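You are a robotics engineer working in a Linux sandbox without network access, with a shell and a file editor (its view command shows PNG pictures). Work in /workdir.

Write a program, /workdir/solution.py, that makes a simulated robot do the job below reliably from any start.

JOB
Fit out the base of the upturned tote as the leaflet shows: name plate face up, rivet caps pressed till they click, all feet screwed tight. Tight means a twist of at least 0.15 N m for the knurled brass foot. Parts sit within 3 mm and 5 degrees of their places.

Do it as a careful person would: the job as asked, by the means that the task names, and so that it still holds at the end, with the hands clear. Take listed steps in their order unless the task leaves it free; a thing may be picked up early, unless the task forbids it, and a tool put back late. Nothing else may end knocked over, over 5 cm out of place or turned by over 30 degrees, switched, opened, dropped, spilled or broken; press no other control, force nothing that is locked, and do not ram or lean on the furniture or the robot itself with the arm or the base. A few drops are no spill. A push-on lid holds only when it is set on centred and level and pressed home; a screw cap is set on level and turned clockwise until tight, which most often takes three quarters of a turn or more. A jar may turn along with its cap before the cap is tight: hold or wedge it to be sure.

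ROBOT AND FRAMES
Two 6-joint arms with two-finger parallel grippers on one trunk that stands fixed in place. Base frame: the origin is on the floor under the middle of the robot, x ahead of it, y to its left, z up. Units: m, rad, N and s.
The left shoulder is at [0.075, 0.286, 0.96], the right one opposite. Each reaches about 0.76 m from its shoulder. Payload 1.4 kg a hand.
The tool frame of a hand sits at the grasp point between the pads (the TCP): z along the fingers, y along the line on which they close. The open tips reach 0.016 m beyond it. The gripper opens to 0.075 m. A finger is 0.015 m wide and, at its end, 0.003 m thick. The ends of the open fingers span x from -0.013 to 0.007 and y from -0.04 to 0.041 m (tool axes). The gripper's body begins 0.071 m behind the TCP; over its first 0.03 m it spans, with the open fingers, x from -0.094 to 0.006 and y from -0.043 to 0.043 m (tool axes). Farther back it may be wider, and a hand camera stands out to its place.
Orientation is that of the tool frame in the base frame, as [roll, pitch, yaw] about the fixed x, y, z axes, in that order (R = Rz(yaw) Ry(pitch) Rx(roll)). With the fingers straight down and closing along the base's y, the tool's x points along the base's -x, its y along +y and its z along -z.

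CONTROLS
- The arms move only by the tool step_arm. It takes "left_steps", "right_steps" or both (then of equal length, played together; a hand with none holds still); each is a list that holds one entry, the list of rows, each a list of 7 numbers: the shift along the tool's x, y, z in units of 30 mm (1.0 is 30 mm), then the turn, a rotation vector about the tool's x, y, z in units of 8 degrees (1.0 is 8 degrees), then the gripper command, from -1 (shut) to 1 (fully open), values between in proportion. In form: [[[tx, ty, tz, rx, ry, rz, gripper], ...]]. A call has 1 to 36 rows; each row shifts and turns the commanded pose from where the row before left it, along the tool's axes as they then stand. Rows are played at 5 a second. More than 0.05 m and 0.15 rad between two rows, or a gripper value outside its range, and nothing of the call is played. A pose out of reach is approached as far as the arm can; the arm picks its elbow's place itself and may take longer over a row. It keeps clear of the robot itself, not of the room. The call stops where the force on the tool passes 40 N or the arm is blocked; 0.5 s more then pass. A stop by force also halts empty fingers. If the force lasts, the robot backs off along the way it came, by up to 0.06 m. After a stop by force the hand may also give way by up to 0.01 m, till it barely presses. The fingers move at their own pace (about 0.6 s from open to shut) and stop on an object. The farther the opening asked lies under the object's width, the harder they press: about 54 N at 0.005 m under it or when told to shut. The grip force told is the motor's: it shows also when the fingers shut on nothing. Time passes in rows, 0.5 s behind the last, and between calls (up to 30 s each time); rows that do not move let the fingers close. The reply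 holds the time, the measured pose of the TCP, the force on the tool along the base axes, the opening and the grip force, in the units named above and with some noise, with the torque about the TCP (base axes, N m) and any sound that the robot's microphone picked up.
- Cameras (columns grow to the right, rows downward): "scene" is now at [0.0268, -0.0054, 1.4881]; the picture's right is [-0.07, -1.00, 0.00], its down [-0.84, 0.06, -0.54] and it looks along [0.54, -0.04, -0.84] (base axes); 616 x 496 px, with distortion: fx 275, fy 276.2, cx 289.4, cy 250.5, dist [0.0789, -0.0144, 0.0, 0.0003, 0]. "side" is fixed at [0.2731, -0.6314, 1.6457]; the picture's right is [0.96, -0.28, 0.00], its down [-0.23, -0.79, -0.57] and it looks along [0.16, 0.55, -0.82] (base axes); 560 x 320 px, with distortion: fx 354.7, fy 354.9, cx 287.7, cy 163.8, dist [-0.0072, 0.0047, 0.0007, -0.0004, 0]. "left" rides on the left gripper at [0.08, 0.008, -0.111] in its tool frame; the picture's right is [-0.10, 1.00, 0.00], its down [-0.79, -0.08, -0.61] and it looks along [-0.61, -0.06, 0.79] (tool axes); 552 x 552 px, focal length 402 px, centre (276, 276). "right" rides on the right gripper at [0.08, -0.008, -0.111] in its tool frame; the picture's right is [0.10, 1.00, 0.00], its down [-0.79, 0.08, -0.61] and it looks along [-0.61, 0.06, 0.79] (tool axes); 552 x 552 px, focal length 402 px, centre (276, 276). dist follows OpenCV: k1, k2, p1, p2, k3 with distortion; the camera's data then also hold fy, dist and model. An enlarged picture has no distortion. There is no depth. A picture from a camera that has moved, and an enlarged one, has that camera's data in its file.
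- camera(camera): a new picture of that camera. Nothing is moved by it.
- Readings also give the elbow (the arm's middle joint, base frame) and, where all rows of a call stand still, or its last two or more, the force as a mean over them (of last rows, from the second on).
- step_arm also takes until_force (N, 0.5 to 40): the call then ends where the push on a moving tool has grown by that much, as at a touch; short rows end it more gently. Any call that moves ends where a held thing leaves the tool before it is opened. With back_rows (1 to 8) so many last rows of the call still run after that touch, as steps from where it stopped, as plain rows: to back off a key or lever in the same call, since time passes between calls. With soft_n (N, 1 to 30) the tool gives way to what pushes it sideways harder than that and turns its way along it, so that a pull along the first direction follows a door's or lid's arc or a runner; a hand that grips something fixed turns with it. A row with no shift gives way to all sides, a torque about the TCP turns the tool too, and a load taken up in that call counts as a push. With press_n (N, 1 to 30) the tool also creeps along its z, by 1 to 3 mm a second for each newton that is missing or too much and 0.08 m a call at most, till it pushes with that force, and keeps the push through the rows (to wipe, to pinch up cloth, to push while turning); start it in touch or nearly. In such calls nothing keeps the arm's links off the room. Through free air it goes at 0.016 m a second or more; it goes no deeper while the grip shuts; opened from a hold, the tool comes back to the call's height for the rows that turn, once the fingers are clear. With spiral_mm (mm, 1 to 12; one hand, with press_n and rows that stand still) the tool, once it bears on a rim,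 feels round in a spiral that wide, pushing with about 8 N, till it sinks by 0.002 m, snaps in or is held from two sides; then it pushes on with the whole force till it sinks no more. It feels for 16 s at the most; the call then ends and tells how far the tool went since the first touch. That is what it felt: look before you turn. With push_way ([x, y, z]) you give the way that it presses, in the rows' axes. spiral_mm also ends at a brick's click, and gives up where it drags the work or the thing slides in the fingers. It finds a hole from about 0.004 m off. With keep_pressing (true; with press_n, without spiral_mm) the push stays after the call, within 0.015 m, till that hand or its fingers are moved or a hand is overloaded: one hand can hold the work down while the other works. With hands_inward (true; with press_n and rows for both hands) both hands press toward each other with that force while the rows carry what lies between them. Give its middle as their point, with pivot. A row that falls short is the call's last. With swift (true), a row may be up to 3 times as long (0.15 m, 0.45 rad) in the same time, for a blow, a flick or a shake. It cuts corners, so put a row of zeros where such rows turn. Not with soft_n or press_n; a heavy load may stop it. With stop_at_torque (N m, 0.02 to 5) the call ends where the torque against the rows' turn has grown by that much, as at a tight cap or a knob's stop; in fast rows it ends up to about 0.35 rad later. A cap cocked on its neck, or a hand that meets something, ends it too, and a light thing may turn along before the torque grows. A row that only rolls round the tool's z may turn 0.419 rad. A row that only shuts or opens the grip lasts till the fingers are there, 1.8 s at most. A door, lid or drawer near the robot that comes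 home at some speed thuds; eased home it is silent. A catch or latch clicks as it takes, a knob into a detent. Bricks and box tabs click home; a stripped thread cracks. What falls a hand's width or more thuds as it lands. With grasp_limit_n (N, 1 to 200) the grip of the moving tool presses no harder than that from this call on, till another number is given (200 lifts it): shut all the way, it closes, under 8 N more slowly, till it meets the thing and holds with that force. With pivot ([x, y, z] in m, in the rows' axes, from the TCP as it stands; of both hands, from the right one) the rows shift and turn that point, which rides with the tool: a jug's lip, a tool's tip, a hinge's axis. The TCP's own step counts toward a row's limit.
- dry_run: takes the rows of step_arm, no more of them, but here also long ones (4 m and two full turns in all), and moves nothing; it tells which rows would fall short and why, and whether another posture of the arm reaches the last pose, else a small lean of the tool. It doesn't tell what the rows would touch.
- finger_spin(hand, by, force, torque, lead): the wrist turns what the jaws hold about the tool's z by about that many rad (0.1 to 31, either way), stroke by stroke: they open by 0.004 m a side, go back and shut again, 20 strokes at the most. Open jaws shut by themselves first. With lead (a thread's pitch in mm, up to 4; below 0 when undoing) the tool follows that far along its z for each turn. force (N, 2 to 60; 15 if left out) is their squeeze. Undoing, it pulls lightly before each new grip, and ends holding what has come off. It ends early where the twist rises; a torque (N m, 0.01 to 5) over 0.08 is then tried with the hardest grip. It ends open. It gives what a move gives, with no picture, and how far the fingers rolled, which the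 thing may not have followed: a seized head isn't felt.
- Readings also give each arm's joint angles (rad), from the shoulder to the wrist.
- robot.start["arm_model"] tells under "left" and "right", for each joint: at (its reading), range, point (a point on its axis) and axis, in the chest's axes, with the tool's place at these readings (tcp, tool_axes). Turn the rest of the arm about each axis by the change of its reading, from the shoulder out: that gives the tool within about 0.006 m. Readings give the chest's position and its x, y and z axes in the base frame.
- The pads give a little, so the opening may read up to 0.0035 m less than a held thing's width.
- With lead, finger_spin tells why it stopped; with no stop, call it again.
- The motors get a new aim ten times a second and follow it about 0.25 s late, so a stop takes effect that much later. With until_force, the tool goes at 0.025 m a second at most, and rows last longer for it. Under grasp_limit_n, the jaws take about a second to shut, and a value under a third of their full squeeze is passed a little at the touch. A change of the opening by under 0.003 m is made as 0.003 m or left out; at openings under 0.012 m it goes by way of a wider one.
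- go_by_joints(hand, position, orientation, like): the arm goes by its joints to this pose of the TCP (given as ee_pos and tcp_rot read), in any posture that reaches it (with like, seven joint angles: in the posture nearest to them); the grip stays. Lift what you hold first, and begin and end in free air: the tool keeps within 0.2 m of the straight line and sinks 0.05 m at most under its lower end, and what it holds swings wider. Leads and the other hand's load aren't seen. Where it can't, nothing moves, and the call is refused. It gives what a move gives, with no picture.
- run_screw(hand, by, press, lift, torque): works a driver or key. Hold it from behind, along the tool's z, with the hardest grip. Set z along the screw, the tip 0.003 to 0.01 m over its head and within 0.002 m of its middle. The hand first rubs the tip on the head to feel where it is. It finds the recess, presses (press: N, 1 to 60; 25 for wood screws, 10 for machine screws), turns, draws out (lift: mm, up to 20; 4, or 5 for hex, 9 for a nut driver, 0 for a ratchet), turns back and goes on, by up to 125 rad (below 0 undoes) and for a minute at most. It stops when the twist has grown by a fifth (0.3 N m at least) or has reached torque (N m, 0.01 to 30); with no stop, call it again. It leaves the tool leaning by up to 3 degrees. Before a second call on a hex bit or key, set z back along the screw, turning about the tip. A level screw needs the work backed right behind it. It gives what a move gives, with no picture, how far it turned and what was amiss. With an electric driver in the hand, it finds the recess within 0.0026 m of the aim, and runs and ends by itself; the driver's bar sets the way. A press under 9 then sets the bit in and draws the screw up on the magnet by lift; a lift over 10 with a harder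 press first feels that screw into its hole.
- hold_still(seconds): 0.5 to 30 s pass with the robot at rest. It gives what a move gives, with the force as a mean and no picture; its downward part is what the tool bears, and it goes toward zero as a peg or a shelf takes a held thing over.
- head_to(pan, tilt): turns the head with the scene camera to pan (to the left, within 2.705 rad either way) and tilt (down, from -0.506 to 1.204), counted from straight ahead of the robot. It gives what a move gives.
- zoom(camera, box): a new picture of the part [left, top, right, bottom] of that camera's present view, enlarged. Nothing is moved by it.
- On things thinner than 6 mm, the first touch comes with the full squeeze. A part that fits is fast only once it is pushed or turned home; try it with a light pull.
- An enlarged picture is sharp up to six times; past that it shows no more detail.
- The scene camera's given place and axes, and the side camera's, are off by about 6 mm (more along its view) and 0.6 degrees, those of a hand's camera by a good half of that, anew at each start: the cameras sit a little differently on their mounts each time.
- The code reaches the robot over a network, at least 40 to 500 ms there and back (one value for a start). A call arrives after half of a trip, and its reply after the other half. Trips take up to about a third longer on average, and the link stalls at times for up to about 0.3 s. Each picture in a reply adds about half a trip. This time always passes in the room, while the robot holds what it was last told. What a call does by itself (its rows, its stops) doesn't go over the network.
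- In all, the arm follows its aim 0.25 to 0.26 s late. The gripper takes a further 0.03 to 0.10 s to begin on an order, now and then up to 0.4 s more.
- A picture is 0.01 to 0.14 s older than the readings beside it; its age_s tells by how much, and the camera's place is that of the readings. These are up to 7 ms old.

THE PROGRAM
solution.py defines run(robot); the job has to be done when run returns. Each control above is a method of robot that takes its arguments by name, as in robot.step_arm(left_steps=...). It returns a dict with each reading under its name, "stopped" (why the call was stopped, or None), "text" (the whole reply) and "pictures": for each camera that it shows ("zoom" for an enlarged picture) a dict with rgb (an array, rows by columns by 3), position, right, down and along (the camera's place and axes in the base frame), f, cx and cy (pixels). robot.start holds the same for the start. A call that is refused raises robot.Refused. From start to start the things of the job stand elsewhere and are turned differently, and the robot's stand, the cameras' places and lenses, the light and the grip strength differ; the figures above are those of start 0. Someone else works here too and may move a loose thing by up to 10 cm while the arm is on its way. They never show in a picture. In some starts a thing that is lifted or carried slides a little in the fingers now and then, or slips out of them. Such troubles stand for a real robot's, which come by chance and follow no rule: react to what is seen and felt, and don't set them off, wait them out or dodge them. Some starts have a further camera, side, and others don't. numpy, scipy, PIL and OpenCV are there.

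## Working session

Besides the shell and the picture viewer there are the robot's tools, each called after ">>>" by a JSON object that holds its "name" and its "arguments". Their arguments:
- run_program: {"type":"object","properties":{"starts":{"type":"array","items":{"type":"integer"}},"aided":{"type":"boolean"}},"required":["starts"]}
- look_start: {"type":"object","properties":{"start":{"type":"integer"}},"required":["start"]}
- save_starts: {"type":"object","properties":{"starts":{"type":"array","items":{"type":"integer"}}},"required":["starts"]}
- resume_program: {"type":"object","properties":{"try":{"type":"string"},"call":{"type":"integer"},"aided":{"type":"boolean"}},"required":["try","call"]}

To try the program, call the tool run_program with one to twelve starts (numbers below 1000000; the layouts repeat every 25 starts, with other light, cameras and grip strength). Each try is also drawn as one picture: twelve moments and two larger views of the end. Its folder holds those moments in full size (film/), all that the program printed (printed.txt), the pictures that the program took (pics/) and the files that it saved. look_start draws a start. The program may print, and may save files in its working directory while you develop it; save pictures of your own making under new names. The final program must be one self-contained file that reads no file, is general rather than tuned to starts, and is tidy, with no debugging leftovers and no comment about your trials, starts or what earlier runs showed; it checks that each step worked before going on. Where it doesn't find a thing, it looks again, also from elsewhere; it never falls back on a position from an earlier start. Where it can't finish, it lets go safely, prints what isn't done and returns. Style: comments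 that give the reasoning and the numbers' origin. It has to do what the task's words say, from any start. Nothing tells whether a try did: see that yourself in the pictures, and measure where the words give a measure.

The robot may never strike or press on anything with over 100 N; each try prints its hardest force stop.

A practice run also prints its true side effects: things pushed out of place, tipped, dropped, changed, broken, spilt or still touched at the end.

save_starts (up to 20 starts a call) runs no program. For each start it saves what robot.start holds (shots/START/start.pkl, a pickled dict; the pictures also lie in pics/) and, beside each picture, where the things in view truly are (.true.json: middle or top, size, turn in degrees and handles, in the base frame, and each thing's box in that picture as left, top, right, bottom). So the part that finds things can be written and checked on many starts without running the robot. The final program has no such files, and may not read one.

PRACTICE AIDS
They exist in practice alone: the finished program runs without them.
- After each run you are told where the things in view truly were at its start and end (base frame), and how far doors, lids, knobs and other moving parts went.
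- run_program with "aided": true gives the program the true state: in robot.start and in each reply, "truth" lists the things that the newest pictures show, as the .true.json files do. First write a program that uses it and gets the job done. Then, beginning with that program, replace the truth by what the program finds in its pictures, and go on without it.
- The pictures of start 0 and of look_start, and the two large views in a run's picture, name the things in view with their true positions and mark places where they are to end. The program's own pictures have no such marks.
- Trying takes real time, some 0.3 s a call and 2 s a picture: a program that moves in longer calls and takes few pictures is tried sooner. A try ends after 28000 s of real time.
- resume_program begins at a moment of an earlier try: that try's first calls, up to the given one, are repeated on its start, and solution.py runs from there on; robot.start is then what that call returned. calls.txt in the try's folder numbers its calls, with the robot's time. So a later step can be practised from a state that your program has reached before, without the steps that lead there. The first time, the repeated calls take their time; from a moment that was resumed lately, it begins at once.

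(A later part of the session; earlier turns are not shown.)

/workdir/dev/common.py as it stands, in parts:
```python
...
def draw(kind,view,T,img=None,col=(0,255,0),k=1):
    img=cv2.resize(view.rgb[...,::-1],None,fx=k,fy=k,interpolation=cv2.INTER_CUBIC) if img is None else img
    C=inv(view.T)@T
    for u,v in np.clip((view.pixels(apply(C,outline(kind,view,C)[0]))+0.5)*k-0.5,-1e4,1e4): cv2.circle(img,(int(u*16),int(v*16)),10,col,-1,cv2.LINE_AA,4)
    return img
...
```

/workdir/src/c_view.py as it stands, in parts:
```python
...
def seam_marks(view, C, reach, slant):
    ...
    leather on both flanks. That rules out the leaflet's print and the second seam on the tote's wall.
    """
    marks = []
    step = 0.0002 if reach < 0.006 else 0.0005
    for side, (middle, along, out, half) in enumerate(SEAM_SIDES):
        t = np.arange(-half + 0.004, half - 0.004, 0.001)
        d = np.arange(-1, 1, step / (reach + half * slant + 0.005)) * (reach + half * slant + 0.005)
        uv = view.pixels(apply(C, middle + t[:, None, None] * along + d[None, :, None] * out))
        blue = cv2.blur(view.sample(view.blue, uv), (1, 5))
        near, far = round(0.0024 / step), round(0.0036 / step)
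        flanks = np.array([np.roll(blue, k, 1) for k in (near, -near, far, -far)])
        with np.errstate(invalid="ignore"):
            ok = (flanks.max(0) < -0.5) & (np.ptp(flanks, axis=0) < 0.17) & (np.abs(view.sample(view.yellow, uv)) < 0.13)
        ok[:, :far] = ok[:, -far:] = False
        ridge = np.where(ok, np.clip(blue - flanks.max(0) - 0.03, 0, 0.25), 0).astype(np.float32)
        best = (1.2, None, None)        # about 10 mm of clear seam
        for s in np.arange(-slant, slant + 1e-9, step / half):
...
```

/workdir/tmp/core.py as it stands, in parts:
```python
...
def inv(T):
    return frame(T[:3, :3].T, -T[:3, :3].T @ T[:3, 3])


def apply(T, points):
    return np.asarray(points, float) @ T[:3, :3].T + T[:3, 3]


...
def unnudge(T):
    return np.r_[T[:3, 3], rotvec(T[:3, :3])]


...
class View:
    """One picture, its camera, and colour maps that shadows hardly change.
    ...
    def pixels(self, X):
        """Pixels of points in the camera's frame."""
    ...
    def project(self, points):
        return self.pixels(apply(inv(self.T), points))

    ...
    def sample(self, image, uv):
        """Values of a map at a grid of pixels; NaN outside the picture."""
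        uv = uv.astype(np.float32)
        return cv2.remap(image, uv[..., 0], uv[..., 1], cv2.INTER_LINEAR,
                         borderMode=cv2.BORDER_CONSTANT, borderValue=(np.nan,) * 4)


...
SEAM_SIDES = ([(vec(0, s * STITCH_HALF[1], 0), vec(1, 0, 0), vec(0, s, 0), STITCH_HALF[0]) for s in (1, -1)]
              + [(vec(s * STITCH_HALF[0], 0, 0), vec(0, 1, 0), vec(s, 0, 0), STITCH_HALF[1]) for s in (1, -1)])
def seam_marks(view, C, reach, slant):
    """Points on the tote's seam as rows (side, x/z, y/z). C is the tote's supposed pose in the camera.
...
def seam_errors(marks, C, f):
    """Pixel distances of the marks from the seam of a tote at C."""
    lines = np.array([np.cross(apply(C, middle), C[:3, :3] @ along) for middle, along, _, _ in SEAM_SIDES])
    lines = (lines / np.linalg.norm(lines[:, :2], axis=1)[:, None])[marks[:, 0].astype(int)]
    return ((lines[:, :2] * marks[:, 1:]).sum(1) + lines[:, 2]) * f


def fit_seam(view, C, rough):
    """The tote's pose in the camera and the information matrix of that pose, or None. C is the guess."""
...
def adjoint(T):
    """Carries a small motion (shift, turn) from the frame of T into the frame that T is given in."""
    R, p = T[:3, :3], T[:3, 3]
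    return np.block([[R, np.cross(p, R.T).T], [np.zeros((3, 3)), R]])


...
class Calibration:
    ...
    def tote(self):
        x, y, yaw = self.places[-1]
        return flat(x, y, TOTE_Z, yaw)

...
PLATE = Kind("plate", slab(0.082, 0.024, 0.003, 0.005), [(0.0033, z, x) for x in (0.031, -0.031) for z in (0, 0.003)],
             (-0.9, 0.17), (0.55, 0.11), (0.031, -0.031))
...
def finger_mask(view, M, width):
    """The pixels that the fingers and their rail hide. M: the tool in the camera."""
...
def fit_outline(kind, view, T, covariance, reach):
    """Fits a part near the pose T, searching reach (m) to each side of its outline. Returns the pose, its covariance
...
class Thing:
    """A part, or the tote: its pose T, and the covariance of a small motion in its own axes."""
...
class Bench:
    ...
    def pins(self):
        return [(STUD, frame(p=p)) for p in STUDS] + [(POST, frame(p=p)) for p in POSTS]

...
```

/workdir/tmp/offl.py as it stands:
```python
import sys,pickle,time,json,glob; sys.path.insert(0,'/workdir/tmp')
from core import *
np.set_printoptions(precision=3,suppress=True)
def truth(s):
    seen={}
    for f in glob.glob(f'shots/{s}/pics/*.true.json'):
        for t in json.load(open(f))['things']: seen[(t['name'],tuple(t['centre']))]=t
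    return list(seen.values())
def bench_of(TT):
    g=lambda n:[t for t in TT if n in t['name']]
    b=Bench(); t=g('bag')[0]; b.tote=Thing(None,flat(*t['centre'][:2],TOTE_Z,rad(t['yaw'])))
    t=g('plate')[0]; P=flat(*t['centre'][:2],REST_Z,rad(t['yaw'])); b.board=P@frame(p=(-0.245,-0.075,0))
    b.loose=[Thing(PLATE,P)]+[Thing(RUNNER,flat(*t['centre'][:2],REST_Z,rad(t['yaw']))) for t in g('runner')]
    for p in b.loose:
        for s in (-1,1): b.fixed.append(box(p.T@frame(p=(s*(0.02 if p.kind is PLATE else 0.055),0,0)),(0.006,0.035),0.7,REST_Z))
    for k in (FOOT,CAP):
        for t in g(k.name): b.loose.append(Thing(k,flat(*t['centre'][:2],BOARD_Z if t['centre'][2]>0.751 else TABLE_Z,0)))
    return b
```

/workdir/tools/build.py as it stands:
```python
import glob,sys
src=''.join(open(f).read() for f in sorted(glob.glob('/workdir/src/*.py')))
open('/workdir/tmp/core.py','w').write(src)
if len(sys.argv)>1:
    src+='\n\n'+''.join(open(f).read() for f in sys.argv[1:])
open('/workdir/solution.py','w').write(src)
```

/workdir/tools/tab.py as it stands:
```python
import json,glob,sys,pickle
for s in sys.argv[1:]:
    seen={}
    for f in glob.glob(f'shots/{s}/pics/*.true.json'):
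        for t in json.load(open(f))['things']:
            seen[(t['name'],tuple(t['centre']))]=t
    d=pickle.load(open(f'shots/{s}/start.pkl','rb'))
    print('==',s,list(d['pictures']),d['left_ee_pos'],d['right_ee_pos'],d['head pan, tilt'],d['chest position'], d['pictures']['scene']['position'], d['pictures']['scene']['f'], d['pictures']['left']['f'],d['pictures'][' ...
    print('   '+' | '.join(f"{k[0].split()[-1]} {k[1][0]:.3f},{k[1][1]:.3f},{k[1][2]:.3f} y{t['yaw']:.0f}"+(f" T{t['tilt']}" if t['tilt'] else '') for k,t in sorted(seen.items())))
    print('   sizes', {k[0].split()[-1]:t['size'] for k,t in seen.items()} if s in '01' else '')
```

>>> {"name": "resume_program", "arguments": {"try": "018_start0", "call": 82, "aided": true}}

```text
start 0: the program crashed; ended at 309 s after 166 calls; force stops 0; side effects: ft plate is still touched; picture: runs/025_start0/film.png
truly, at the start (base frame, m): upturned tote bag middle [0.546, -0.061, 0.818], turned 11.0 degrees; leather runner middle [0.5, 0.167, 0.759], turned -93.0 degrees; leather runner middle [0.566, 0.164, 0.759], turned -93.0 degrees; brass name plate middle [0.539, -0.335, 0.758], turned -93.0 degrees; rivet cap middle [0.503, -0.25, 0.754], turned -39.0 degrees; rivet cap middle [0.497, -0.442, 0.754], turned 101.0 degrees; knurled brass foot middle [0.303, 0.128, 0.748], turned -172.0 degrees; knurled brass foot middle [0.333, -0.077, 0.757], turned 146.0 degrees; knurled brass foot middle [0.313, -0.142, 0.752], turned -161.0 degrees; knurled brass foot middle [0.475, -0.211, 0.757], turned 61.0 degrees; tote job board middle [0.476, -0.087, 0.748], turned -93.0 degrees
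truly, at the end (base frame, m): upturned tote bag middle [0.547, -0.061, 0.818], turned 11.0 degrees; leather runner middle [0.5, 0.167, 0.759], turned -93.0 degrees; leather runner middle [0.566, 0.164, 0.759], turned -93.0 degrees; brass name plate middle [0.552, -0.063, 0.89], turned 12.0 degrees; rivet cap middle [0.503, -0.25, 0.754], turned -39.0 degrees; rivet cap middle [0.497, -0.442, 0.754], turned 101.0 degrees; knurled brass foot middle [0.303, 0.128, 0.748], turned -172.0 degrees; knurled brass foot middle [0.333, -0.077, 0.757], turned 146.0 degrees; knurled brass foot middle [0.313, -0.142, 0.752], turned -162.0 degrees; knurled brass foot middle [0.475, -0.211, 0.757], turned 61.0 degrees; tote job board middle [0.476, -0.087, 0.748], turned -93.0 degrees; tote leaflet middle [0.858, -0.082, 0.873], turned -88.0 degrees
3.0, 4.3]
111   seen [[-0.2, 0.3, 8.4], [-0.2, 0.3, 8.3]] ([5.9, -1.1, 10.5], 1.0, 0)
--- aim [ 0.  -0.1  0. ] wig 0
119 hover [[-0.6, -0.5, 12.1], [-0.6, -0.4, 12.1]] ([4.7, -1.9, 12.5], 1.0, 0)
120   pushed [[-1.1, 0.1, 7.9], [-1.1, 0.0, 8.7]] [-4.4, -2.3, 2.2]
121   seen [[-1.4, 0.2, 8.3], [-1.4, 0.2, 8.4]] ([4.9, -1.0, 10.5], 1.0, 0)
--- aim [1.9 0.5 0. ] wig 0.0015
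129 hover [[2.5, 0.2, 15.1], [2.5, 0.1, 14.5]] ([9.0, -0.7, 14.5], 1.0, 0)
130   pushed [[2.6, 0.9, 8.0], [2.6, 0.7, 8.4]] [-1.0, -1.3, 3.3]
131   seen [[2.5, 0.8, 8.4], [2.5, 0.7, 8.3]] ([9.0, -0.7, 10.5], 1.0, 0)
132   wiggled [[3.9, 1.1, 8.0], [3.9, 1.1, 8.0]] [-3.9, -1.7, 4.1]
133   seen [[3.8, 1.1, 8.2], [3.8, 1.1, 8.1]] ([11.0, -1.1, 9.5], 1.0, 0)
--- aim [-4.1 -0.9  0. ] wig 0
141 hover [[-4.1, -1.2, 14.6], [-4.1, -1.1, 14.0]] ([2.6, -2.5, 14.5], 1.0, 0)
142   pushed [[-4.3, -0.7, 8.2], [-4.3, -0.7, 7.9]] [-2.5, -1.0, 3.1]
143   seen [[-4.2, -0.7, 8.2], [-4.2, -0.7, 8.0]] ([2.6, -2.5, 9.5], 1.0, 0)
--- aim [-0.3 -0.2  0. ] wig 0.0015
151 hover [[-1.2, -0.4, 9.9], [-1.2, -0.5, 9.6]] ([5.7, -2.1, 11.5], 1.0, 0)
152   pushed [[-0.7, -0.1, 8.3], [-0.7, -0.2, 8.4]] [0.5, 0.0, 4.3]
153   seen [[-0.7, -0.0, 8.5], [-0.7, -0.2, 8.3]] ([4.7, -1.9, 9.5], 1.0, 0)
154   wiggled [[0.9, 0.3, 9.1], [0.9, 0.1, 8.7]] [4.7, 2.2, 4.5]
155   seen [[0.9, 0.3, 9.2], [0.9, 0.1, 8.9]] ([6.9, -1.3, 9.5], 1.0, 1)
--- aim [0.3 0.1 0. ] wig 0
163 hover [[0.4, 0.3, 10.3], [0.4, 0.2, 9.8]] ([5.7, -2.1, 9.5], 1.0, 1)
164   pushed [[-0.7, -0.8, 8.2], [-0.7, -0.9, 8.6]] [-4.4, -2.2, 2.7]
165   seen [[-0.7, -0.8, 8.5], [-0.7, -0.8, 8.5]] ([5.5, -3.1, 10.5], 1.0, 0)
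Traceback (most recent call last):
  File "solution.py", line 1310, in run
    s.settle(a,pose(0.0125),0.0007,apply(s.H,holes)); print('--- aim',(d*1000).round(1),'wig',wig); look('hover')
    ~~~~~~~~^^^^^^^^^^^^^^^^^^^^^^^^^^^^^^^^^^^^^^^^
  File "solution.py", line 1028, in settle
    self.go(arm, line(now, P if whole else shifted(now, miss.mean(0)), 0.01))
    ~~~~~~~^^^^^^^^^^^^^^^^^^^^^^^^^^^^^^^^^^^^^^^^^^^^^^^^^^^^^^^^^^^^^^^^^^
  File "solution.py", line 989, in go
    stopped = self.move(arm, path, **options)
  File "solution.py", line 984, in move
    raise Trouble("a pose is out of reach")
<run_path>.Trouble: a pose is out of reach
```

```bash
cd /workdir && cat runs/025*/printed.txt
```

```text
4 start [[-5.8, -2.5, 7.7], [-5.8, -1.7, 8.7]] ([-0.2, -1.0, 9.5], 0.0, 1)
--- aim [0.5 0.4 0. ] wig 0
11 hover [[0.5, 1.1, 12.5], [0.5, 0.8, 12.2]] ([4.5, 2.2, 13.5], 1.0, 0)
12   pushed [[-2.2, 0.8, 6.8], [-2.2, 0.5, 7.2]] [0.8, 0.5, 5.3]
13   seen [[-2.1, 0.9, 7.0], [-2.1, 0.5, 7.0]] ([2.3, 1.6, 9.5], 1.0, 0)
--- aim [ 0.5 -0.7  0. ] wig 0.0015
21 hover [[0.2, 0.3, 11.5], [0.2, 0.2, 11.7]] ([4.3, 1.2, 13.5], 1.0, 0)
22   pushed [[-1.6, -0.3, 6.4], [-1.6, -0.6, 7.0]] [2.4, 1.1, 5.0]
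23   seen [[-1.6, -0.3, 6.7], [-1.6, -0.6, 6.7]] ([3.1, 0.4, 9.5], 1.0, 0)
--- aim [1.4 0.2 0. ] wig 0
31 hover [[1.9, 0.6, 11.0], [1.9, 0.4, 11.0]] ([5.3, 1.0, 12.5], 1.0, 0)
32   pushed [[1.1, 0.5, 6.8], [1.1, 0.6, 6.9]] [2.3, 1.2, 6.1]
33   seen [[0.8, 0.5, 7.1], [0.8, 0.6, 7.1]] ([5.3, 1.0, 9.5], 1.0, 0)
--- aim [-0.8  0.3  0. ] wig 0.0015
41 hover [[-0.2, 0.8, 13.8], [-0.2, 1.0, 13.5]] ([4.1, 0.2, 15.5], 1.0, 0)
42   pushed [[-1.9, 0.6, 6.7], [-1.9, 0.6, 7.5]] [0.4, 0.5, 4.0]
43   seen [[-2.4, 0.8, 7.6], [-2.4, 0.8, 7.4]] ([2.0, -0.4, 9.5], 1.0, 0)
44   wiggled [[-1.2, 1.0, 7.0], [-1.2, 1.0, 7.4]] [-8.9, -4.8, 1.2]
45   seen [[-1.2, 0.9, 7.3], [-1.2, 1.1, 7.2]] ([4.1, 0.2, 9.5], 1.0, 0)
--- aim [0.5 0.1 0. ] wig 0
53 hover [[1.3, -0.0, 15.6], [1.3, 0.0, 15.4]] ([5.1, 0.0, 16.5], 1.0, 0)
54   pushed [[-1.1, 0.0, 6.8], [-1.1, -0.0, 7.7]] [-5.3, -2.4, 1.8]
55   seen [[-1.6, 0.8, 7.6], [-1.6, 0.8, 7.4]] ([3.9, -0.8, 9.5], 1.0, 0)
--- aim [0.  0.3 0. ] wig 0.0015
63 hover [[-0.4, -0.3, 10.6], [-0.4, -0.4, 10.2]] ([4.7, -1.9, 11.5], 1.0, 0)
64   pushed [[-1.0, 0.3, 7.5], [-1.0, 0.1, 7.7]] [-2.8, -0.9, 3.0]
65   seen [[-1.1, 0.2, 7.8], [-1.1, 0.1, 7.6]] ([4.9, -1.0, 9.5], 1.0, 0)
66   wiggled [[2.6, 0.8, 7.7], [2.6, 0.6, 7.3]] [-6.3, -3.7, 1.8]
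67   seen [[2.6, 0.9, 7.7], [2.6, 0.6, 7.5]] ([8.0, -0.5, 9.5], 1.0, 0)
--- aim [-1.1 -0.1  0. ] wig 0
75 hover [[-1.5, -0.2, 11.3], [-1.5, -0.2, 10.9]] ([3.7, -1.7, 11.5], 1.0, 0)
76   pushed [[-2.1, -0.8, 7.4], [-2.1, -0.6, 7.8]] [0.7, -0.4, 4.8]
77   seen [[-2.3, -0.1, 7.8], [-2.3, 0.1, 7.7]] ([3.7, -1.7, 9.5], 1.0, 0)
--- aim [-0.7  0.3  0. ] wig 0.0015
85 hover [[-1.0, -0.8, 14.5], [-1.0, -0.6, 14.3]] ([4.7, -1.9, 14.5], 1.0, 0)
86   pushed [[-0.8, -0.8, 8.1], [-0.8, -0.9, 8.6]] [0.7, -0.3, 4.6]
87   seen [[-0.9, -0.8, 8.5], [-0.9, -0.9, 8.3]] ([4.9, -1.0, 10.5], 1.0, 0)
88   wiggled [[0.5, 0.7, 8.1], [0.5, 0.4, 8.0]] [-5.0, -1.4, 0.8]
89   seen [[0.5, 0.6, 8.3], [0.5, 0.4, 8.1]] ([6.9, -1.3, 10.5], 1.0, 0)
--- aim [ 0.1 -0.1  0. ] wig 0
97 hover [[1.7, 1.6, 16.4], [1.7, 1.3, 16.0]] ([7.1, -0.4, 17.5], 1.0, 0)
98   pushed [[0.9, 0.3, 8.0], [0.9, 0.3, 7.8]] [3.1, 1.7, 5.9]
99   seen [[0.9, 0.4, 8.1], [0.9, 0.3, 7.9]] ([7.1, -0.4, 9.5], 1.0, 0)
--- aim [-1.2 -0.1  0. ] wig 0.0015
107 hover [[-2.1, 0.0, 10.3], [-2.1, 0.0, 9.7]] ([3.7, -1.7, 10.5], 1.0, 0)
108   pushed [[-3.2, -0.3, 8.4], [-3.2, -0.4, 8.6]] [-0.6, -0.4, 5.0]
109   seen [[-3.2, -0.4, 8.6], [-3.2, -0.3, 8.4]] ([3.7, -1.7, 9.5], 1.0, 0)
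110   wiggled [[-0.2, 0.4, 8.6], [-0.2, 0.5, 8.2]] [3.2, 3.0, 4.3]
111   seen [[-0.2, 0.3, 8.4], [-0.2, 0.3, 8.3]] ([5.9, -1.1, 10.5], 1.0, 0)
--- aim [ 0.  -0.1  0. ] wig 0
119 hover [[-0.6, -0.5, 12.1], [-0.6, -0.4, 12.1]] ([4.7, -1.9, 12.5], 1.0, 0)
120   pushed [[-1.1, 0.1, 7.9], [-1.1, 0.0, 8.7]] [-4.4, -2.3, 2.2]
121   seen [[-1.4, 0.2, 8.3], [-1.4, 0.2, 8.4]] ([4.9, -1.0, 10.5], 1.0, 0)
--- aim [1.9 0.5 0. ] wig 0.0015
129 hover [[2.5, 0.2, 15.1], [2.5, 0.1, 14.5]] ([9.0, -0.7, 14.5], 1.0, 0)
130   pushed [[2.6, 0.9, 8.0], [2.6, 0.7, 8.4]] [-1.0, -1.3, 3.3]
131   seen [[2.5, 0.8, 8.4], [2.5, 0.7, 8.3]] ([9.0, -0.7, 10.5], 1.0, 0)
132   wiggled [[3.9, 1.1, 8.0], [3.9, 1.1, 8.0]] [-3.9, -1.7, 4.1]
133   seen [[3.8, 1.1, 8.2], [3.8, 1.1, 8.1]] ([11.0, -1.1, 9.5], 1.0, 0)
--- aim [-4.1 -0.9  0. ] wig 0
141 hover [[-4.1, -1.2, 14.6], [-4.1, -1.1, 14.0]] ([2.6, -2.5, 14.5], 1.0, 0)
142   pushed [[-4.3, -0.7, 8.2], [-4.3, -0.7, 7.9]] [-2.5, -1.0, 3.1]
143   seen [[-4.2, -0.7, 8.2], [-4.2, -0.7, 8.0]] ([2.6, -2.5, 9.5], 1.0, 0)
--- aim [-0.3 -0.2  0. ] wig 0.0015
151 hover [[-1.2, -0.4, 9.9], [-1.2, -0.5, 9.6]] ([5.7, -2.1, 11.5], 1.0, 0)
152   pushed [[-0.7, -0.1, 8.3], [-0.7, -0.2, 8.4]] [0.5, 0.0, 4.3]
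153   seen [[-0.7, -0.0, 8.5], [-0.7, -0.2, 8.3]] ([4.7, -1.9, 9.5], 1.0, 0)
154   wiggled [[0.9, 0.3, 9.1], [0.9, 0.1, 8.7]] [4.7, 2.2, 4.5]
155   seen [[0.9, 0.3, 9.2], [0.9, 0.1, 8.9]] ([6.9, -1.3, 9.5], 1.0, 1)
--- aim [0.3 0.1 0. ] wig 0
163 hover [[0.4, 0.3, 10.3], [0.4, 0.2, 9.8]] ([5.7, -2.1, 9.5], 1.0, 1)
164   pushed [[-0.7, -0.8, 8.2], [-0.7, -0.9, 8.6]] [-4.4, -2.2, 2.7]
165   seen [[-0.7, -0.8, 8.5], [-0.7, -0.8, 8.5]] ([5.5, -3.1, 10.5], 1.0, 0)
Traceback (most recent call last):
  File "solution.py", line 1310, in run
    s.settle(a,pose(0.0125),0.0007,apply(s.H,holes)); print('--- aim',(d*1000).round(1),'wig',wig); look('hover')
    ~~~~~~~~^^^^^^^^^^^^^^^^^^^^^^^^^^^^^^^^^^^^^^^^
  File "solution.py", line 1028, in settle
    self.go(arm, line(now, P if whole else shifted(now, miss.mean(0)), 0.01))
    ~~~~~~~^^^^^^^^^^^^^^^^^^^^^^^^^^^^^^^^^^^^^^^^^^^^^^^^^^^^^^^^^^^^^^^^^^
  File "solution.py", line 989, in go
    stopped = self.move(arm, path, **options)
  File "solution.py", line 984, in move
    raise Trouble("a pose is out of reach")
<run_path>.Trouble: a pose is out of reach
```

```bash
cd /workdir && ls runs/025_start0 runs/025_start0/pics | head -30; ls runs/018_start0/*.jpg | head -30; python3 tools/tab.py 0 | tail -1
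```

```text
runs/025_start0:
calls.txt
film
film.png
pics
printed.txt
solution.py

runs/025_start0/pics:
104_left.json
104_left.png
105_right.json
105_right.png
107_right.json
107_right.png
115_right.json
115_right.png
117_right.json
117_right.png
126_right.json
126_right.png
128_right.json
128_right.png
137_right.json
137_right.png
139_right.json
139_right.png
148_right.json
148_right.png
150_right.json
runs/018_start0/0071_held.jpg
runs/018_start0/0083_set.jpg
runs/018_start0/0086_plate.jpg
runs/018_start0/0104_held.jpg
runs/018_start0/0127_set.jpg
runs/018_start0/0131_press.jpg
runs/018_start0/0134_press.jpg
runs/018_start0/0137_press.jpg
runs/018_start0/0140_press.jpg
runs/018_start0/0143_cap.jpg
runs/018_start0/0170_held.jpg
runs/018_start0/0213_set.jpg
runs/018_start0/0217_press.jpg
runs/018_start0/0220_press.jpg
runs/018_start0/0223_press.jpg
runs/018_start0/0226_press.jpg
runs/018_start0/0229_cap.jpg
   sizes {'bag': [0.27, 0.156, 0.138], 'runner': [0.204, 0.026, 0.005], 'plate': [0.082, 0.024, 0.003], 'cap': [0.014, 0.013, 0.01], 'foot': [0.022, 0.021, 0.016], 'board': [0.74, 0.3, 0.017]}
```

View /workdir/runs/018_start0/0083_set.jpg

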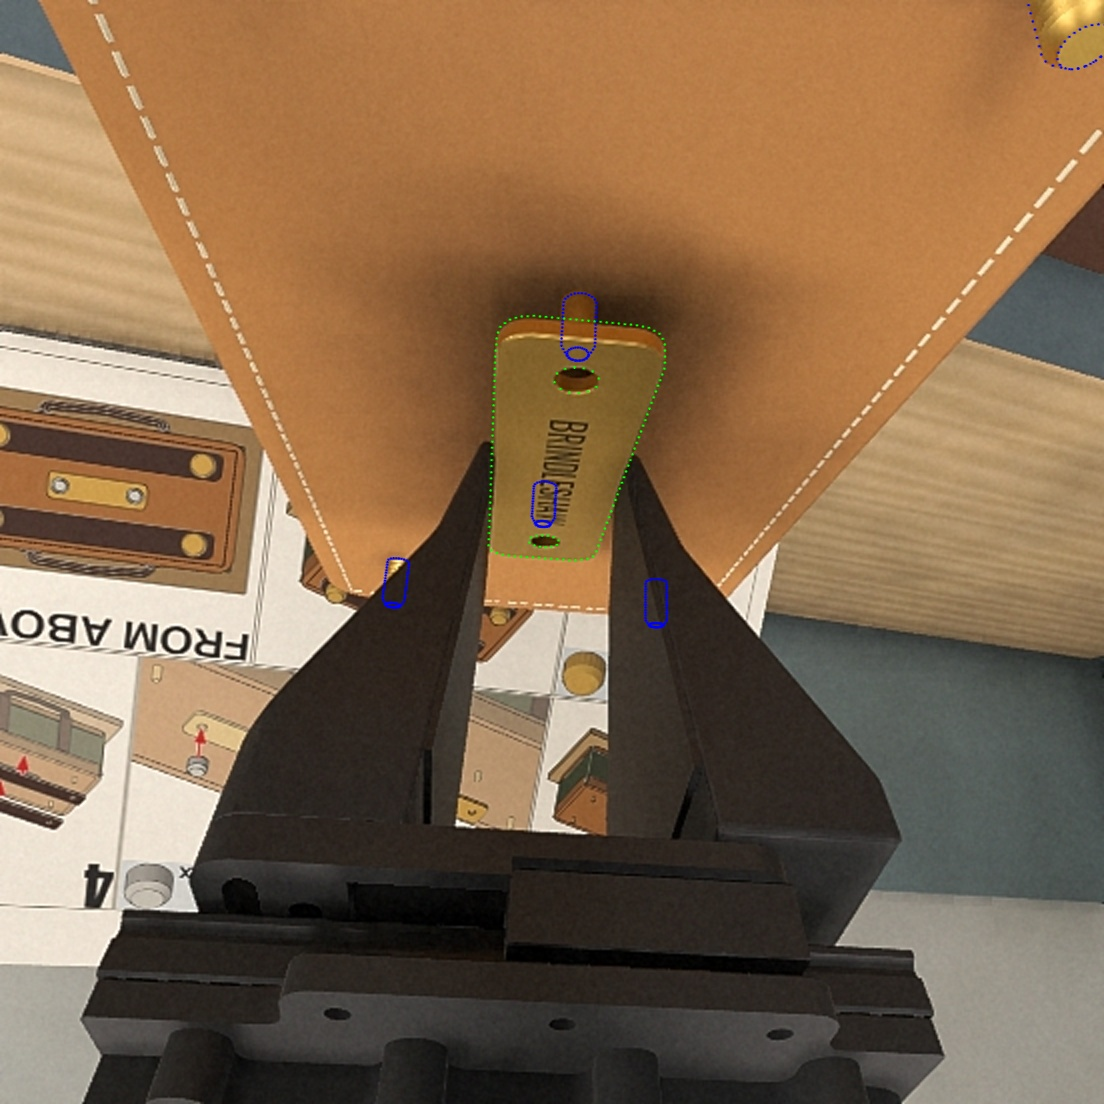

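```bash
cd /workdir && cat runs/021_start6/printed.txt | cut -c1-250 | head; ls runs/025_start0/pics | sort -n | tail -6; cat runs/025_start0/pics/$(ls runs/025_start0/pics | sort -n | tail -2 | head -1); cat dev/db.py
```

```text
3 rel [[29.1, 1.5, 8.6], [-32.9, 1.4, 8.9]]
('plate', [-1.2, 1.9, 9.5], 0.0, 0, 'bag', [0.422, -0.066, 0.818], -95.0, 0)
4 spiral 165.7 [ 0.4153 -0.0568  0.8906] z [ 0.003  0.073 -0.997] yaw 86.5 F [0.91 0.77 7.62] T [-0.01  0.01  0.01] w 0.0228 39.4 ['the right tool went since the first touch: [-0.0021, -0.0016, -0.0082]', 'stopped in row 3 (right hand): it sank and b
5 rel [[31.0, -0.4, 0.5], [-31.0, -0.2, 0.4]]
('plate', [1.1, -0.9, 1.5], 0.0, 1, 'bag', [0.423, -0.066, 0.818], -95.0, 0)
('plate', [1.1, -0.9, 0.5], 0.0, 0, 'bag', [0.423, -0.066, 0.818], -95.0, 0)
271_right.json
271_right.png
279_right.json
279_right.png
282_right.json
282_right.png
{"position": [0.4395, -0.09, 0.9738], "right": [-0.2731, 0.9617, -0.0247], "down": [0.4915, 0.1615, 0.8558], "along": [0.827, 0.2216, -0.5167], "f": 401.8, "cx": 276.0, "cy": 276.0, "age_s": 0.045}import pickle
np.set_printoptions(precision=4,suppress=True,linewidth=200)
def run(robot):
    rig=Rig(robot); a=rig.arms['right']; log=[]
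    rng=np.random.default_rng(0)
    def go(T):
        for i in range(2): rig.play(a,line(a.read,T))
    for p,lean,roll in [((0.36,-0.2,0.93),0,0),((0.60,-0.1,0.93),35,0.3)]:
        az=np.arctan2(p[1]+0.3,p[0]-0.06)
        T=frame(rot_z(az+roll)@rot([0,-rad(lean),0])@DOWN,p)
        go(shifted(T,[0,0,0.03])); go(T)
        aim=a.read.copy()
        log.append(('new',aim.copy(),a.read.copy(),a.q.copy()))
        for k in range(60):
            s=[0.0005,0.001,0.002,0.004][rng.integers(4)]
            d=rng.normal(size=6)*np.r_[[s]*3,[s*2]*3]-0.15*np.r_[aim[:3,3]-p,rotvec(aim[:3,:3]@T[:3,:3].T)]
            new=frame(rot(d[3:])@aim[:3,:3],aim[:3,3]+d[:3])
            rig.play(a,[aim,new]); aim=new
            log.append(('step',aim.copy(),a.read.copy(),a.q.copy(),a.force.copy()))
            if k%10==5:
                rig.call('hold_still',seconds=2); log.append(('hold',aim.copy(),a.read.copy(),a.q.copy(),a.force.copy()))
        print(rig.reply['text'])
    pickle.dump(log,open('log.pkl','wb'))
```

```bash
cd /workdir && cat > tmp/chk.py <<'EOF'
import sys; sys.path.insert(0,'/workdir/tmp')
from offl import *
exec(open('/workdir/dev/common.py').read().split('class Dev')[0])
d=pickle.load(open('runs/018_start0/state.pkl','rb'))
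L=pickle.load(open(f'/workdir/runs/018_start0/log.pkl','rb')); l=[l for l in L if l['n']<=83][-1]
corr=l['T']@inv(View(l['pic']).told); CH=l['M']@l['H']
for n in (115,117,170,282):
    try: j=json.load(open(f'runs/025_start0/pics/{n}_right.json'))
    except: continue
    j['rgb']=cv2.imread(f'runs/025_start0/pics/{n}_right.png')[...,::-1]
    v=View(j); v.T=corr@v.told; v.hidden=finger_mask(v,l['M'],l['width'])
    p=Thing(PLATE,v.T@CH,.005,.005,.05,.05)
    for i in range(2):
        T,cov,sh=fit_outline(PLATE,v,p.T,p.covariance,0.003); p.T=T
    print(n,'plate in cam',(inv(v.T)@T)[:3,3]*1000,np.sqrt(np.diag(cov))*1000,sh)
    cv2.fillConvexPoly(v.hidden,cv2.convexHull(v.project(apply(T,PLATE.corners)).round().astype(np.int32)),1)
    r=fit_seam(v,inv(v.T)@l['tote'],False); tote=v.T@r[0]
    A=adjoint(r[0]); print(' seam',r[2],'sd',np.sqrt(np.diag(np.linalg.inv(A.T@r[1]@A+1e-3*np.eye(6))))*1000,'tote',unnudge(inv(l['tote'])@tote)*1000,'rel',(inv(tote)@T)[:3,3]*1000)
    img=draw(PLATE,v,T,k=2)
    for k,at in Bench().pins():
        img=draw(k,v,tote@at,img,(255,0,0),k=2)
        t2,c2,sh=fit_outline(k,v,tote@at,np.diag([.003**2]*2+[1e-8]*4),0.002); print('  ',k.name,at[:2,3],round(sh,2),(inv(tote)@t2)[:3,3]*1000-at[:3,3]*1000,np.sqrt(np.diag(c2))[:2]*1000)
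    cv2.imwrite('tmp/a.png',img[:700])
EOF
python3 tmp/chk.py
```

```text
115 plate in cam [  1.13   -16.6836 149.0685] [0.405  0.09   0.2431 7.4529 2.0264 2.8789] 0.8653846153846154Traceback (most recent call last):
  File "/workdir/tmp/chk.py", line 17, in <module>
    r=fit_seam(v,inv(v.T)@l['tote'],False); tote=v.T@r[0]
                                                     ~^^^
TypeError: 'NoneType' object is not subscriptable
```

View /workdir/tmp/a.png

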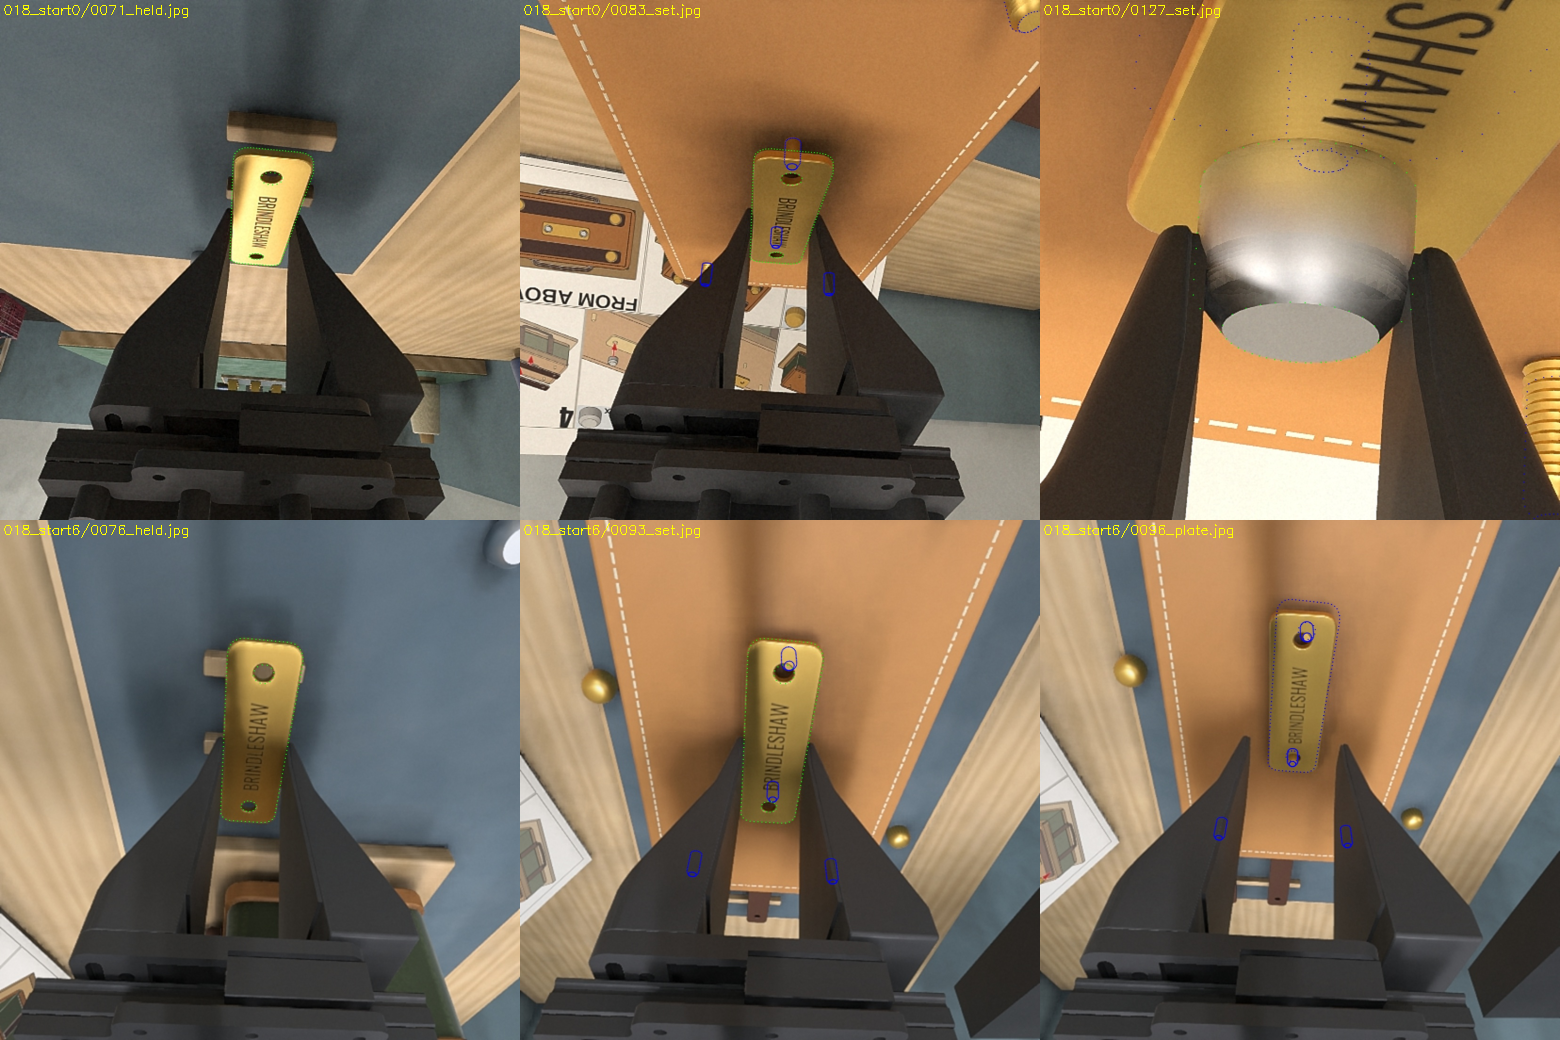

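```bash
cd /workdir && cat > tmp/chk2.py <<'EOF'
import sys; sys.path.insert(0,'/workdir/tmp')
from offl import *
L=pickle.load(open(f'/workdir/runs/018_start0/log.pkl','rb')); l=[l for l in L if l['n']<=83][-1]
corr=l['T']@inv(View(l['pic']).told)
ims=[]
for n in (105,115,282):
    j=json.load(open(f'runs/025_start0/pics/{n}_right.json'))
    j['rgb']=cv2.imread(f'runs/025_start0/pics/{n}_right.png')[...,::-1]
    v=View(j); v.T=corr@v.told; C=inv(v.T)@l['tote']
    img=np.ascontiguousarray(v.rgb[...,::-1])
    for reach,slant in ((0.03,0.2),(0.008,0.05),(0.002,0.01)):
        m=seam_marks(v,C,reach,slant); print(n,reach,np.bincount(m[:,0].astype(int),minlength=4), seam_errors(m,C,v.f).round(1) if len(m) else '')
    for mid,al,out,half in SEAM_SIDES:
        for p in v.pixels(apply(C,mid+np.linspace(-half,half,40)[:,None]*al)): cv2.circle(img,tuple(np.clip(p,-1e3,1e3).astype(int)),1,(255,0,0),-1)
    print(v.blue[100,150],v.yellow[100,150]); ims.append(img)
cv2.imwrite('tmp/a.png',np.hstack(ims))
EOF
python3 tmp/chk2.py
```

```text
105 0.03 [0 0 0 0] 
105 0.008 [0 0 0 0] 
105 0.002 [0 0 0 0] 
-0.91215754 0.012012869
115 0.03 [0 0 0 0] 
115 0.008 [0 0 0 0] 
115 0.002 [0 0 0 0] 
-0.91525745 0.008352876
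282 0.03 [0 0 2 0] [-2.8 -2.8]
282 0.008 [0 0 2 0] [-2.8 -2.8]
282 0.002 [0 0 0 0] 
-0.87335443 -0.008500129
```

View /workdir/tmp/a.png

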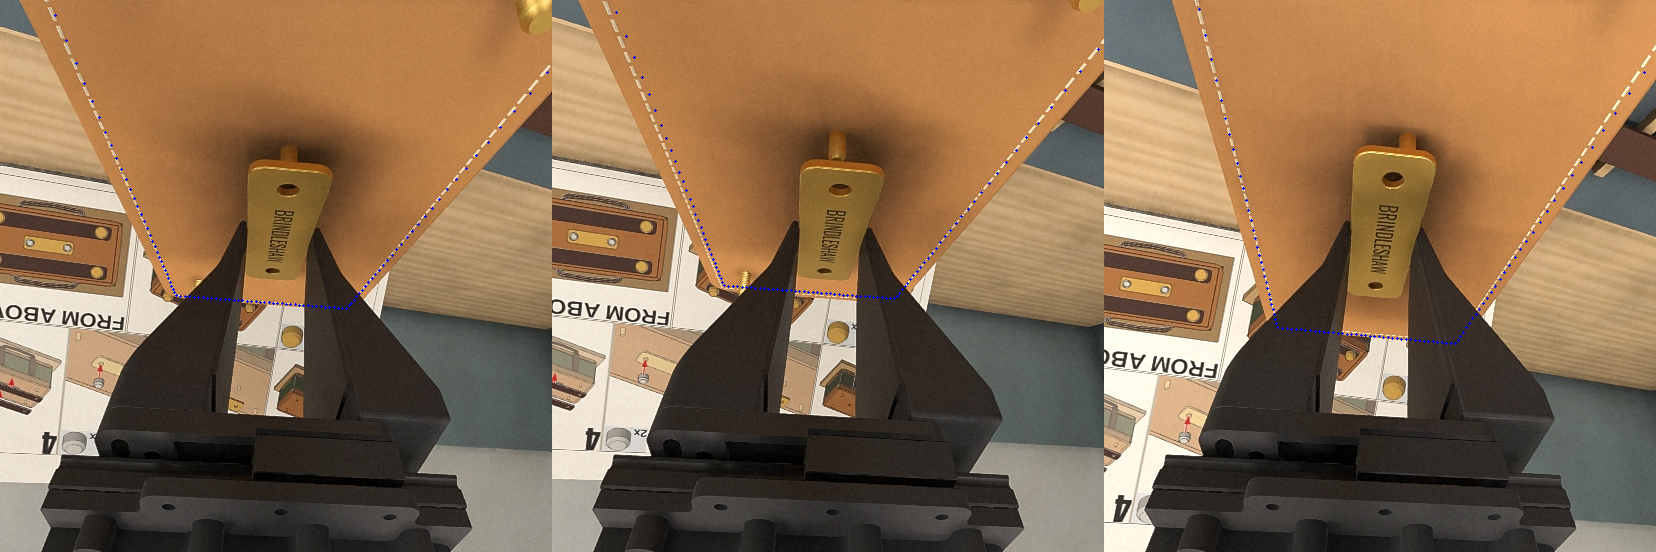

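```bash
cd /workdir && cat >> tmp/chk2.py <<'EOF'
np.set_printoptions(linewidth=220,precision=2)
for mid,al,out,half in SEAM_SIDES[:2]:
  for t0 in (-0.04,0.0,0.05):
    t=np.arange(t0-0.005,t0+0.005,0.001); d=np.arange(-0.006,0.0071,0.0006)
    uv=v.pixels(apply(C,mid+t[:,None,None]*al+d[None,:,None]*out))
    print(t0,'b',v.sample(v.blue,uv).mean(0)); print('   y',v.sample(v.yellow,uv).mean(0)); print('   l',v.sample(v.light,uv).mean(0))
EOF
python3 tmp/chk2.py | tail -18
```

```text
-0.04 b [-0.9  -0.9  -0.9  -0.89 -0.9  -0.89 -0.79 -0.46 -0.53 -0.83 -0.89 -0.9  -0.9  -0.9  -0.89 -0.88 -0.82 -0.81 -0.61 -0.56 -0.57 -0.56]
   y [ 0.01  0.01  0.01  0.01  0.01  0.01  0.01  0.03  0.01  0.01  0.01  0.01  0.01  0.01  0.01  0.   -0.02 -0.08 -0.12 -0.12 -0.12 -0.12]
   l [4.93 4.93 4.93 4.94 4.94 4.93 4.96 5.25 5.18 4.94 4.94 4.94 4.95 4.94 4.95 4.94 4.81 4.33 4.24 4.26 4.26 4.26]
0.0 b [-0.92 -0.92 -0.92 -0.91 -0.91 -0.88 -0.73 -0.46 -0.56 -0.83 -0.91 -0.91 -0.92 -0.92 -0.91 -0.88 -0.77 -0.57 -0.5  -0.49 -0.48 -0.48]
   y [0.01 0.01 0.01 0.01 0.01 0.01 0.01 0.02 0.01 0.01 0.01 0.02 0.02 0.02 0.01 0.01 0.02 0.02 0.02 0.02 0.03 0.02]
   l [4.9  4.9  4.89 4.9  4.91 4.9  4.99 5.24 5.14 4.93 4.92 4.92 4.92 4.93 4.93 4.91 4.92 5.01 5.04 5.04 5.03 5.04]
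0.05 b [-0.94 -0.93 -0.93 -0.94 -0.92 -0.86 -0.67 -0.53 -0.64 -0.83 -0.91 -0.93 -0.94 -0.93 -0.91 -0.85 -0.72 -0.58 -0.51 -0.5  -0.5  -0.5 ]
   y [ 0.01  0.01  0.01  0.01  0.01  0.01  0.    0.   -0.    0.    0.    0.    0.    0.01  0.01  0.01  0.01  0.01  0.02  0.03  0.03  0.02]
   l [4.81 4.82 4.82 4.81 4.81 4.83 4.97 5.12 5.   4.84 4.82 4.82 4.83 4.83 4.84 4.83 4.88 4.97 5.   5.01 5.01 5.02]
-0.04 b [-0.89 -0.89 -0.89 -0.9  -0.89 -0.89 -0.9  -0.9  -0.89 -0.8  -0.49 -0.58 -0.87 -0.89 -0.89 -0.89 -0.89 -0.89 -0.9  -0.83 -0.45 -0.24]
   y [-0.   -0.    0.    0.   -0.   -0.   -0.   -0.   -0.   -0.    0.01  0.   -0.   -0.   -0.01 -0.   -0.    0.    0.   -0.   -0.    0.02]
   l [4.85 4.86 4.86 4.85 4.85 4.85 4.85 4.84 4.83 4.85 5.12 5.05 4.85 4.86 4.86 4.87 4.87 4.88 4.88 4.88 4.92 4.93]
0.0 b [-0.91 -0.91 -0.9  -0.9  -0.9  -0.91 -0.91 -0.91 -0.89 -0.75 -0.52 -0.62 -0.86 -0.9  -0.91 -0.91 -0.91 -0.91 -0.91 -0.83 -0.58 -0.5 ]
   y [-0.   -0.    0.   -0.   -0.   -0.   -0.   -0.   -0.   -0.    0.   -0.    0.    0.    0.    0.    0.    0.01  0.01  0.01  0.01  0.01]
   l [4.81 4.82 4.82 4.83 4.82 4.82 4.82 4.82 4.82 4.89 5.11 5.02 4.84 4.85 4.85 4.86 4.87 4.87 4.88 4.91 5.13 5.19]
0.05 b [-0.92 -0.92 -0.93 -0.93 -0.92 -0.92 -0.93 -0.93 -0.87 -0.7  -0.52 -0.62 -0.83 -0.91 -0.93 -0.92 -0.92 -0.9  -0.81 -0.5  -0.2  -0.13]
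   y [ 0.01  0.01  0.01  0.    0.01  0.01  0.01  0.01  0.01  0.   -0.   -0.    0.    0.01  0.02  0.01  0.01  0.01  0.   -0.01  0.01  0.01]
   l [4.86 4.86 4.86 4.86 4.87 4.87 4.86 4.86 4.88 4.99 5.18 5.09 4.92 4.9  4.9  4.9  4.91 4.91 4.94 5.12 5.42 5.49]
```

```bash
cd /workdir && sed -i 's/blue = cv2.blur(view.sample(view.blue, uv), (1, 5))/blue = cv2.blur(np.nan_to_num(view.sample(view.blue, uv)), (1, 5))/' src/c_view.py && python3 tools/build.py && python3 tmp/chk.py
```

```text
115 plate in cam [  1.13   -16.6836 149.0685] [0.405  0.09   0.2431 7.4529 2.0264 2.8789] 0.8653846153846154
 seam [ True  True False False] sd [31625.3066  1080.1369   285.6978 31602.7528     0.4423     0.2716] tote [-0.0056 -1.3339  1.0693 -0.0121 -1.2382 -0.4001] rel [ 4.4048  2.4372 12.9341]
   stud [0.086 0.037] 0.0 [0. 0. 0.] [3. 3.]
   stud [ 0.086 -0.037] 0.0 [ 0. -0.  0.] [3. 3.]
   stud [-0.086  0.037] 0.88 [0.4862 0.5355 0.0007] [0.0822 0.0986]
   stud [-0.086 -0.037] 0.0 [-0. -0. -0.] [3. 3.]
   post [0.031 0.   ] 0.0 [ 0. -0.  0.] [3. 3.]
   post [-0.031  0.   ] 1.0 [-0.1373 -0.0286  0.0035] [0.1491 0.0458]
117 plate in cam [  1.1056 -16.5663 148.3874] [0.3853 0.0946 0.2348 7.8605 1.9611 2.9591] 0.8173076923076923
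 seam [ True  True False False] sd [31621.7395  1116.8631   294.3909 31600.4478     0.4421     0.2751] tote [-0.0072 -0.4457 -0.6311 -0.063   3.1653  1.494 ] rel [0.5627 1.9463 9.3682]
   stud [0.086 0.037] 0.0 [0. 0. 0.] [3. 3.]
   stud [ 0.086 -0.037] 0.0 [ 0. -0.  0.] [3. 3.]
   stud [-0.086  0.037] 0.97 [-0.4887  0.5792  0.004 ] [0.0819 0.0865]
   stud [-0.086 -0.037] 0.0 [-0. -0. -0.] [3. 3.]
   post [0.031 0.   ] 0.0 [ 0. -0.  0.] [3. 3.]
   post [-0.031  0.   ] 0.83 [-1.1559 -0.1593 -0.0044] [0.21   0.0711]
282 plate in cam [  1.5276 -18.2237 149.8014] [0.4137 0.1213 0.2565 9.1634 3.1314 3.7918] 0.7142857142857143
 seam [ True  True False False] sd [31621.5606   881.3899   383.3815 31607.9386     0.6176     0.3057] tote [-0.015  -0.7123 -1.3956 -0.1309  2.8627  0.0798] rel [ 4.2339 -2.5579  5.6611]
   stud [0.086 0.037] 0.0 [0. 0. 0.] [3. 3.]
   stud [ 0.086 -0.037] 0.0 [ 0. -0.  0.] [3. 3.]
   stud [-0.086  0.037] 0.0 [-0.  0. -0.] [3. 3.]
   stud [-0.086 -0.037] 0.0 [-0. -0. -0.] [3. 3.]
   post [0.031 0.   ] 0.0 [ 0. -0.  0.] [3. 3.]
   post [-0.031  0.   ] 0.93 [-0.4646  0.3412 -0.0014] [0.1493 0.0797]
```

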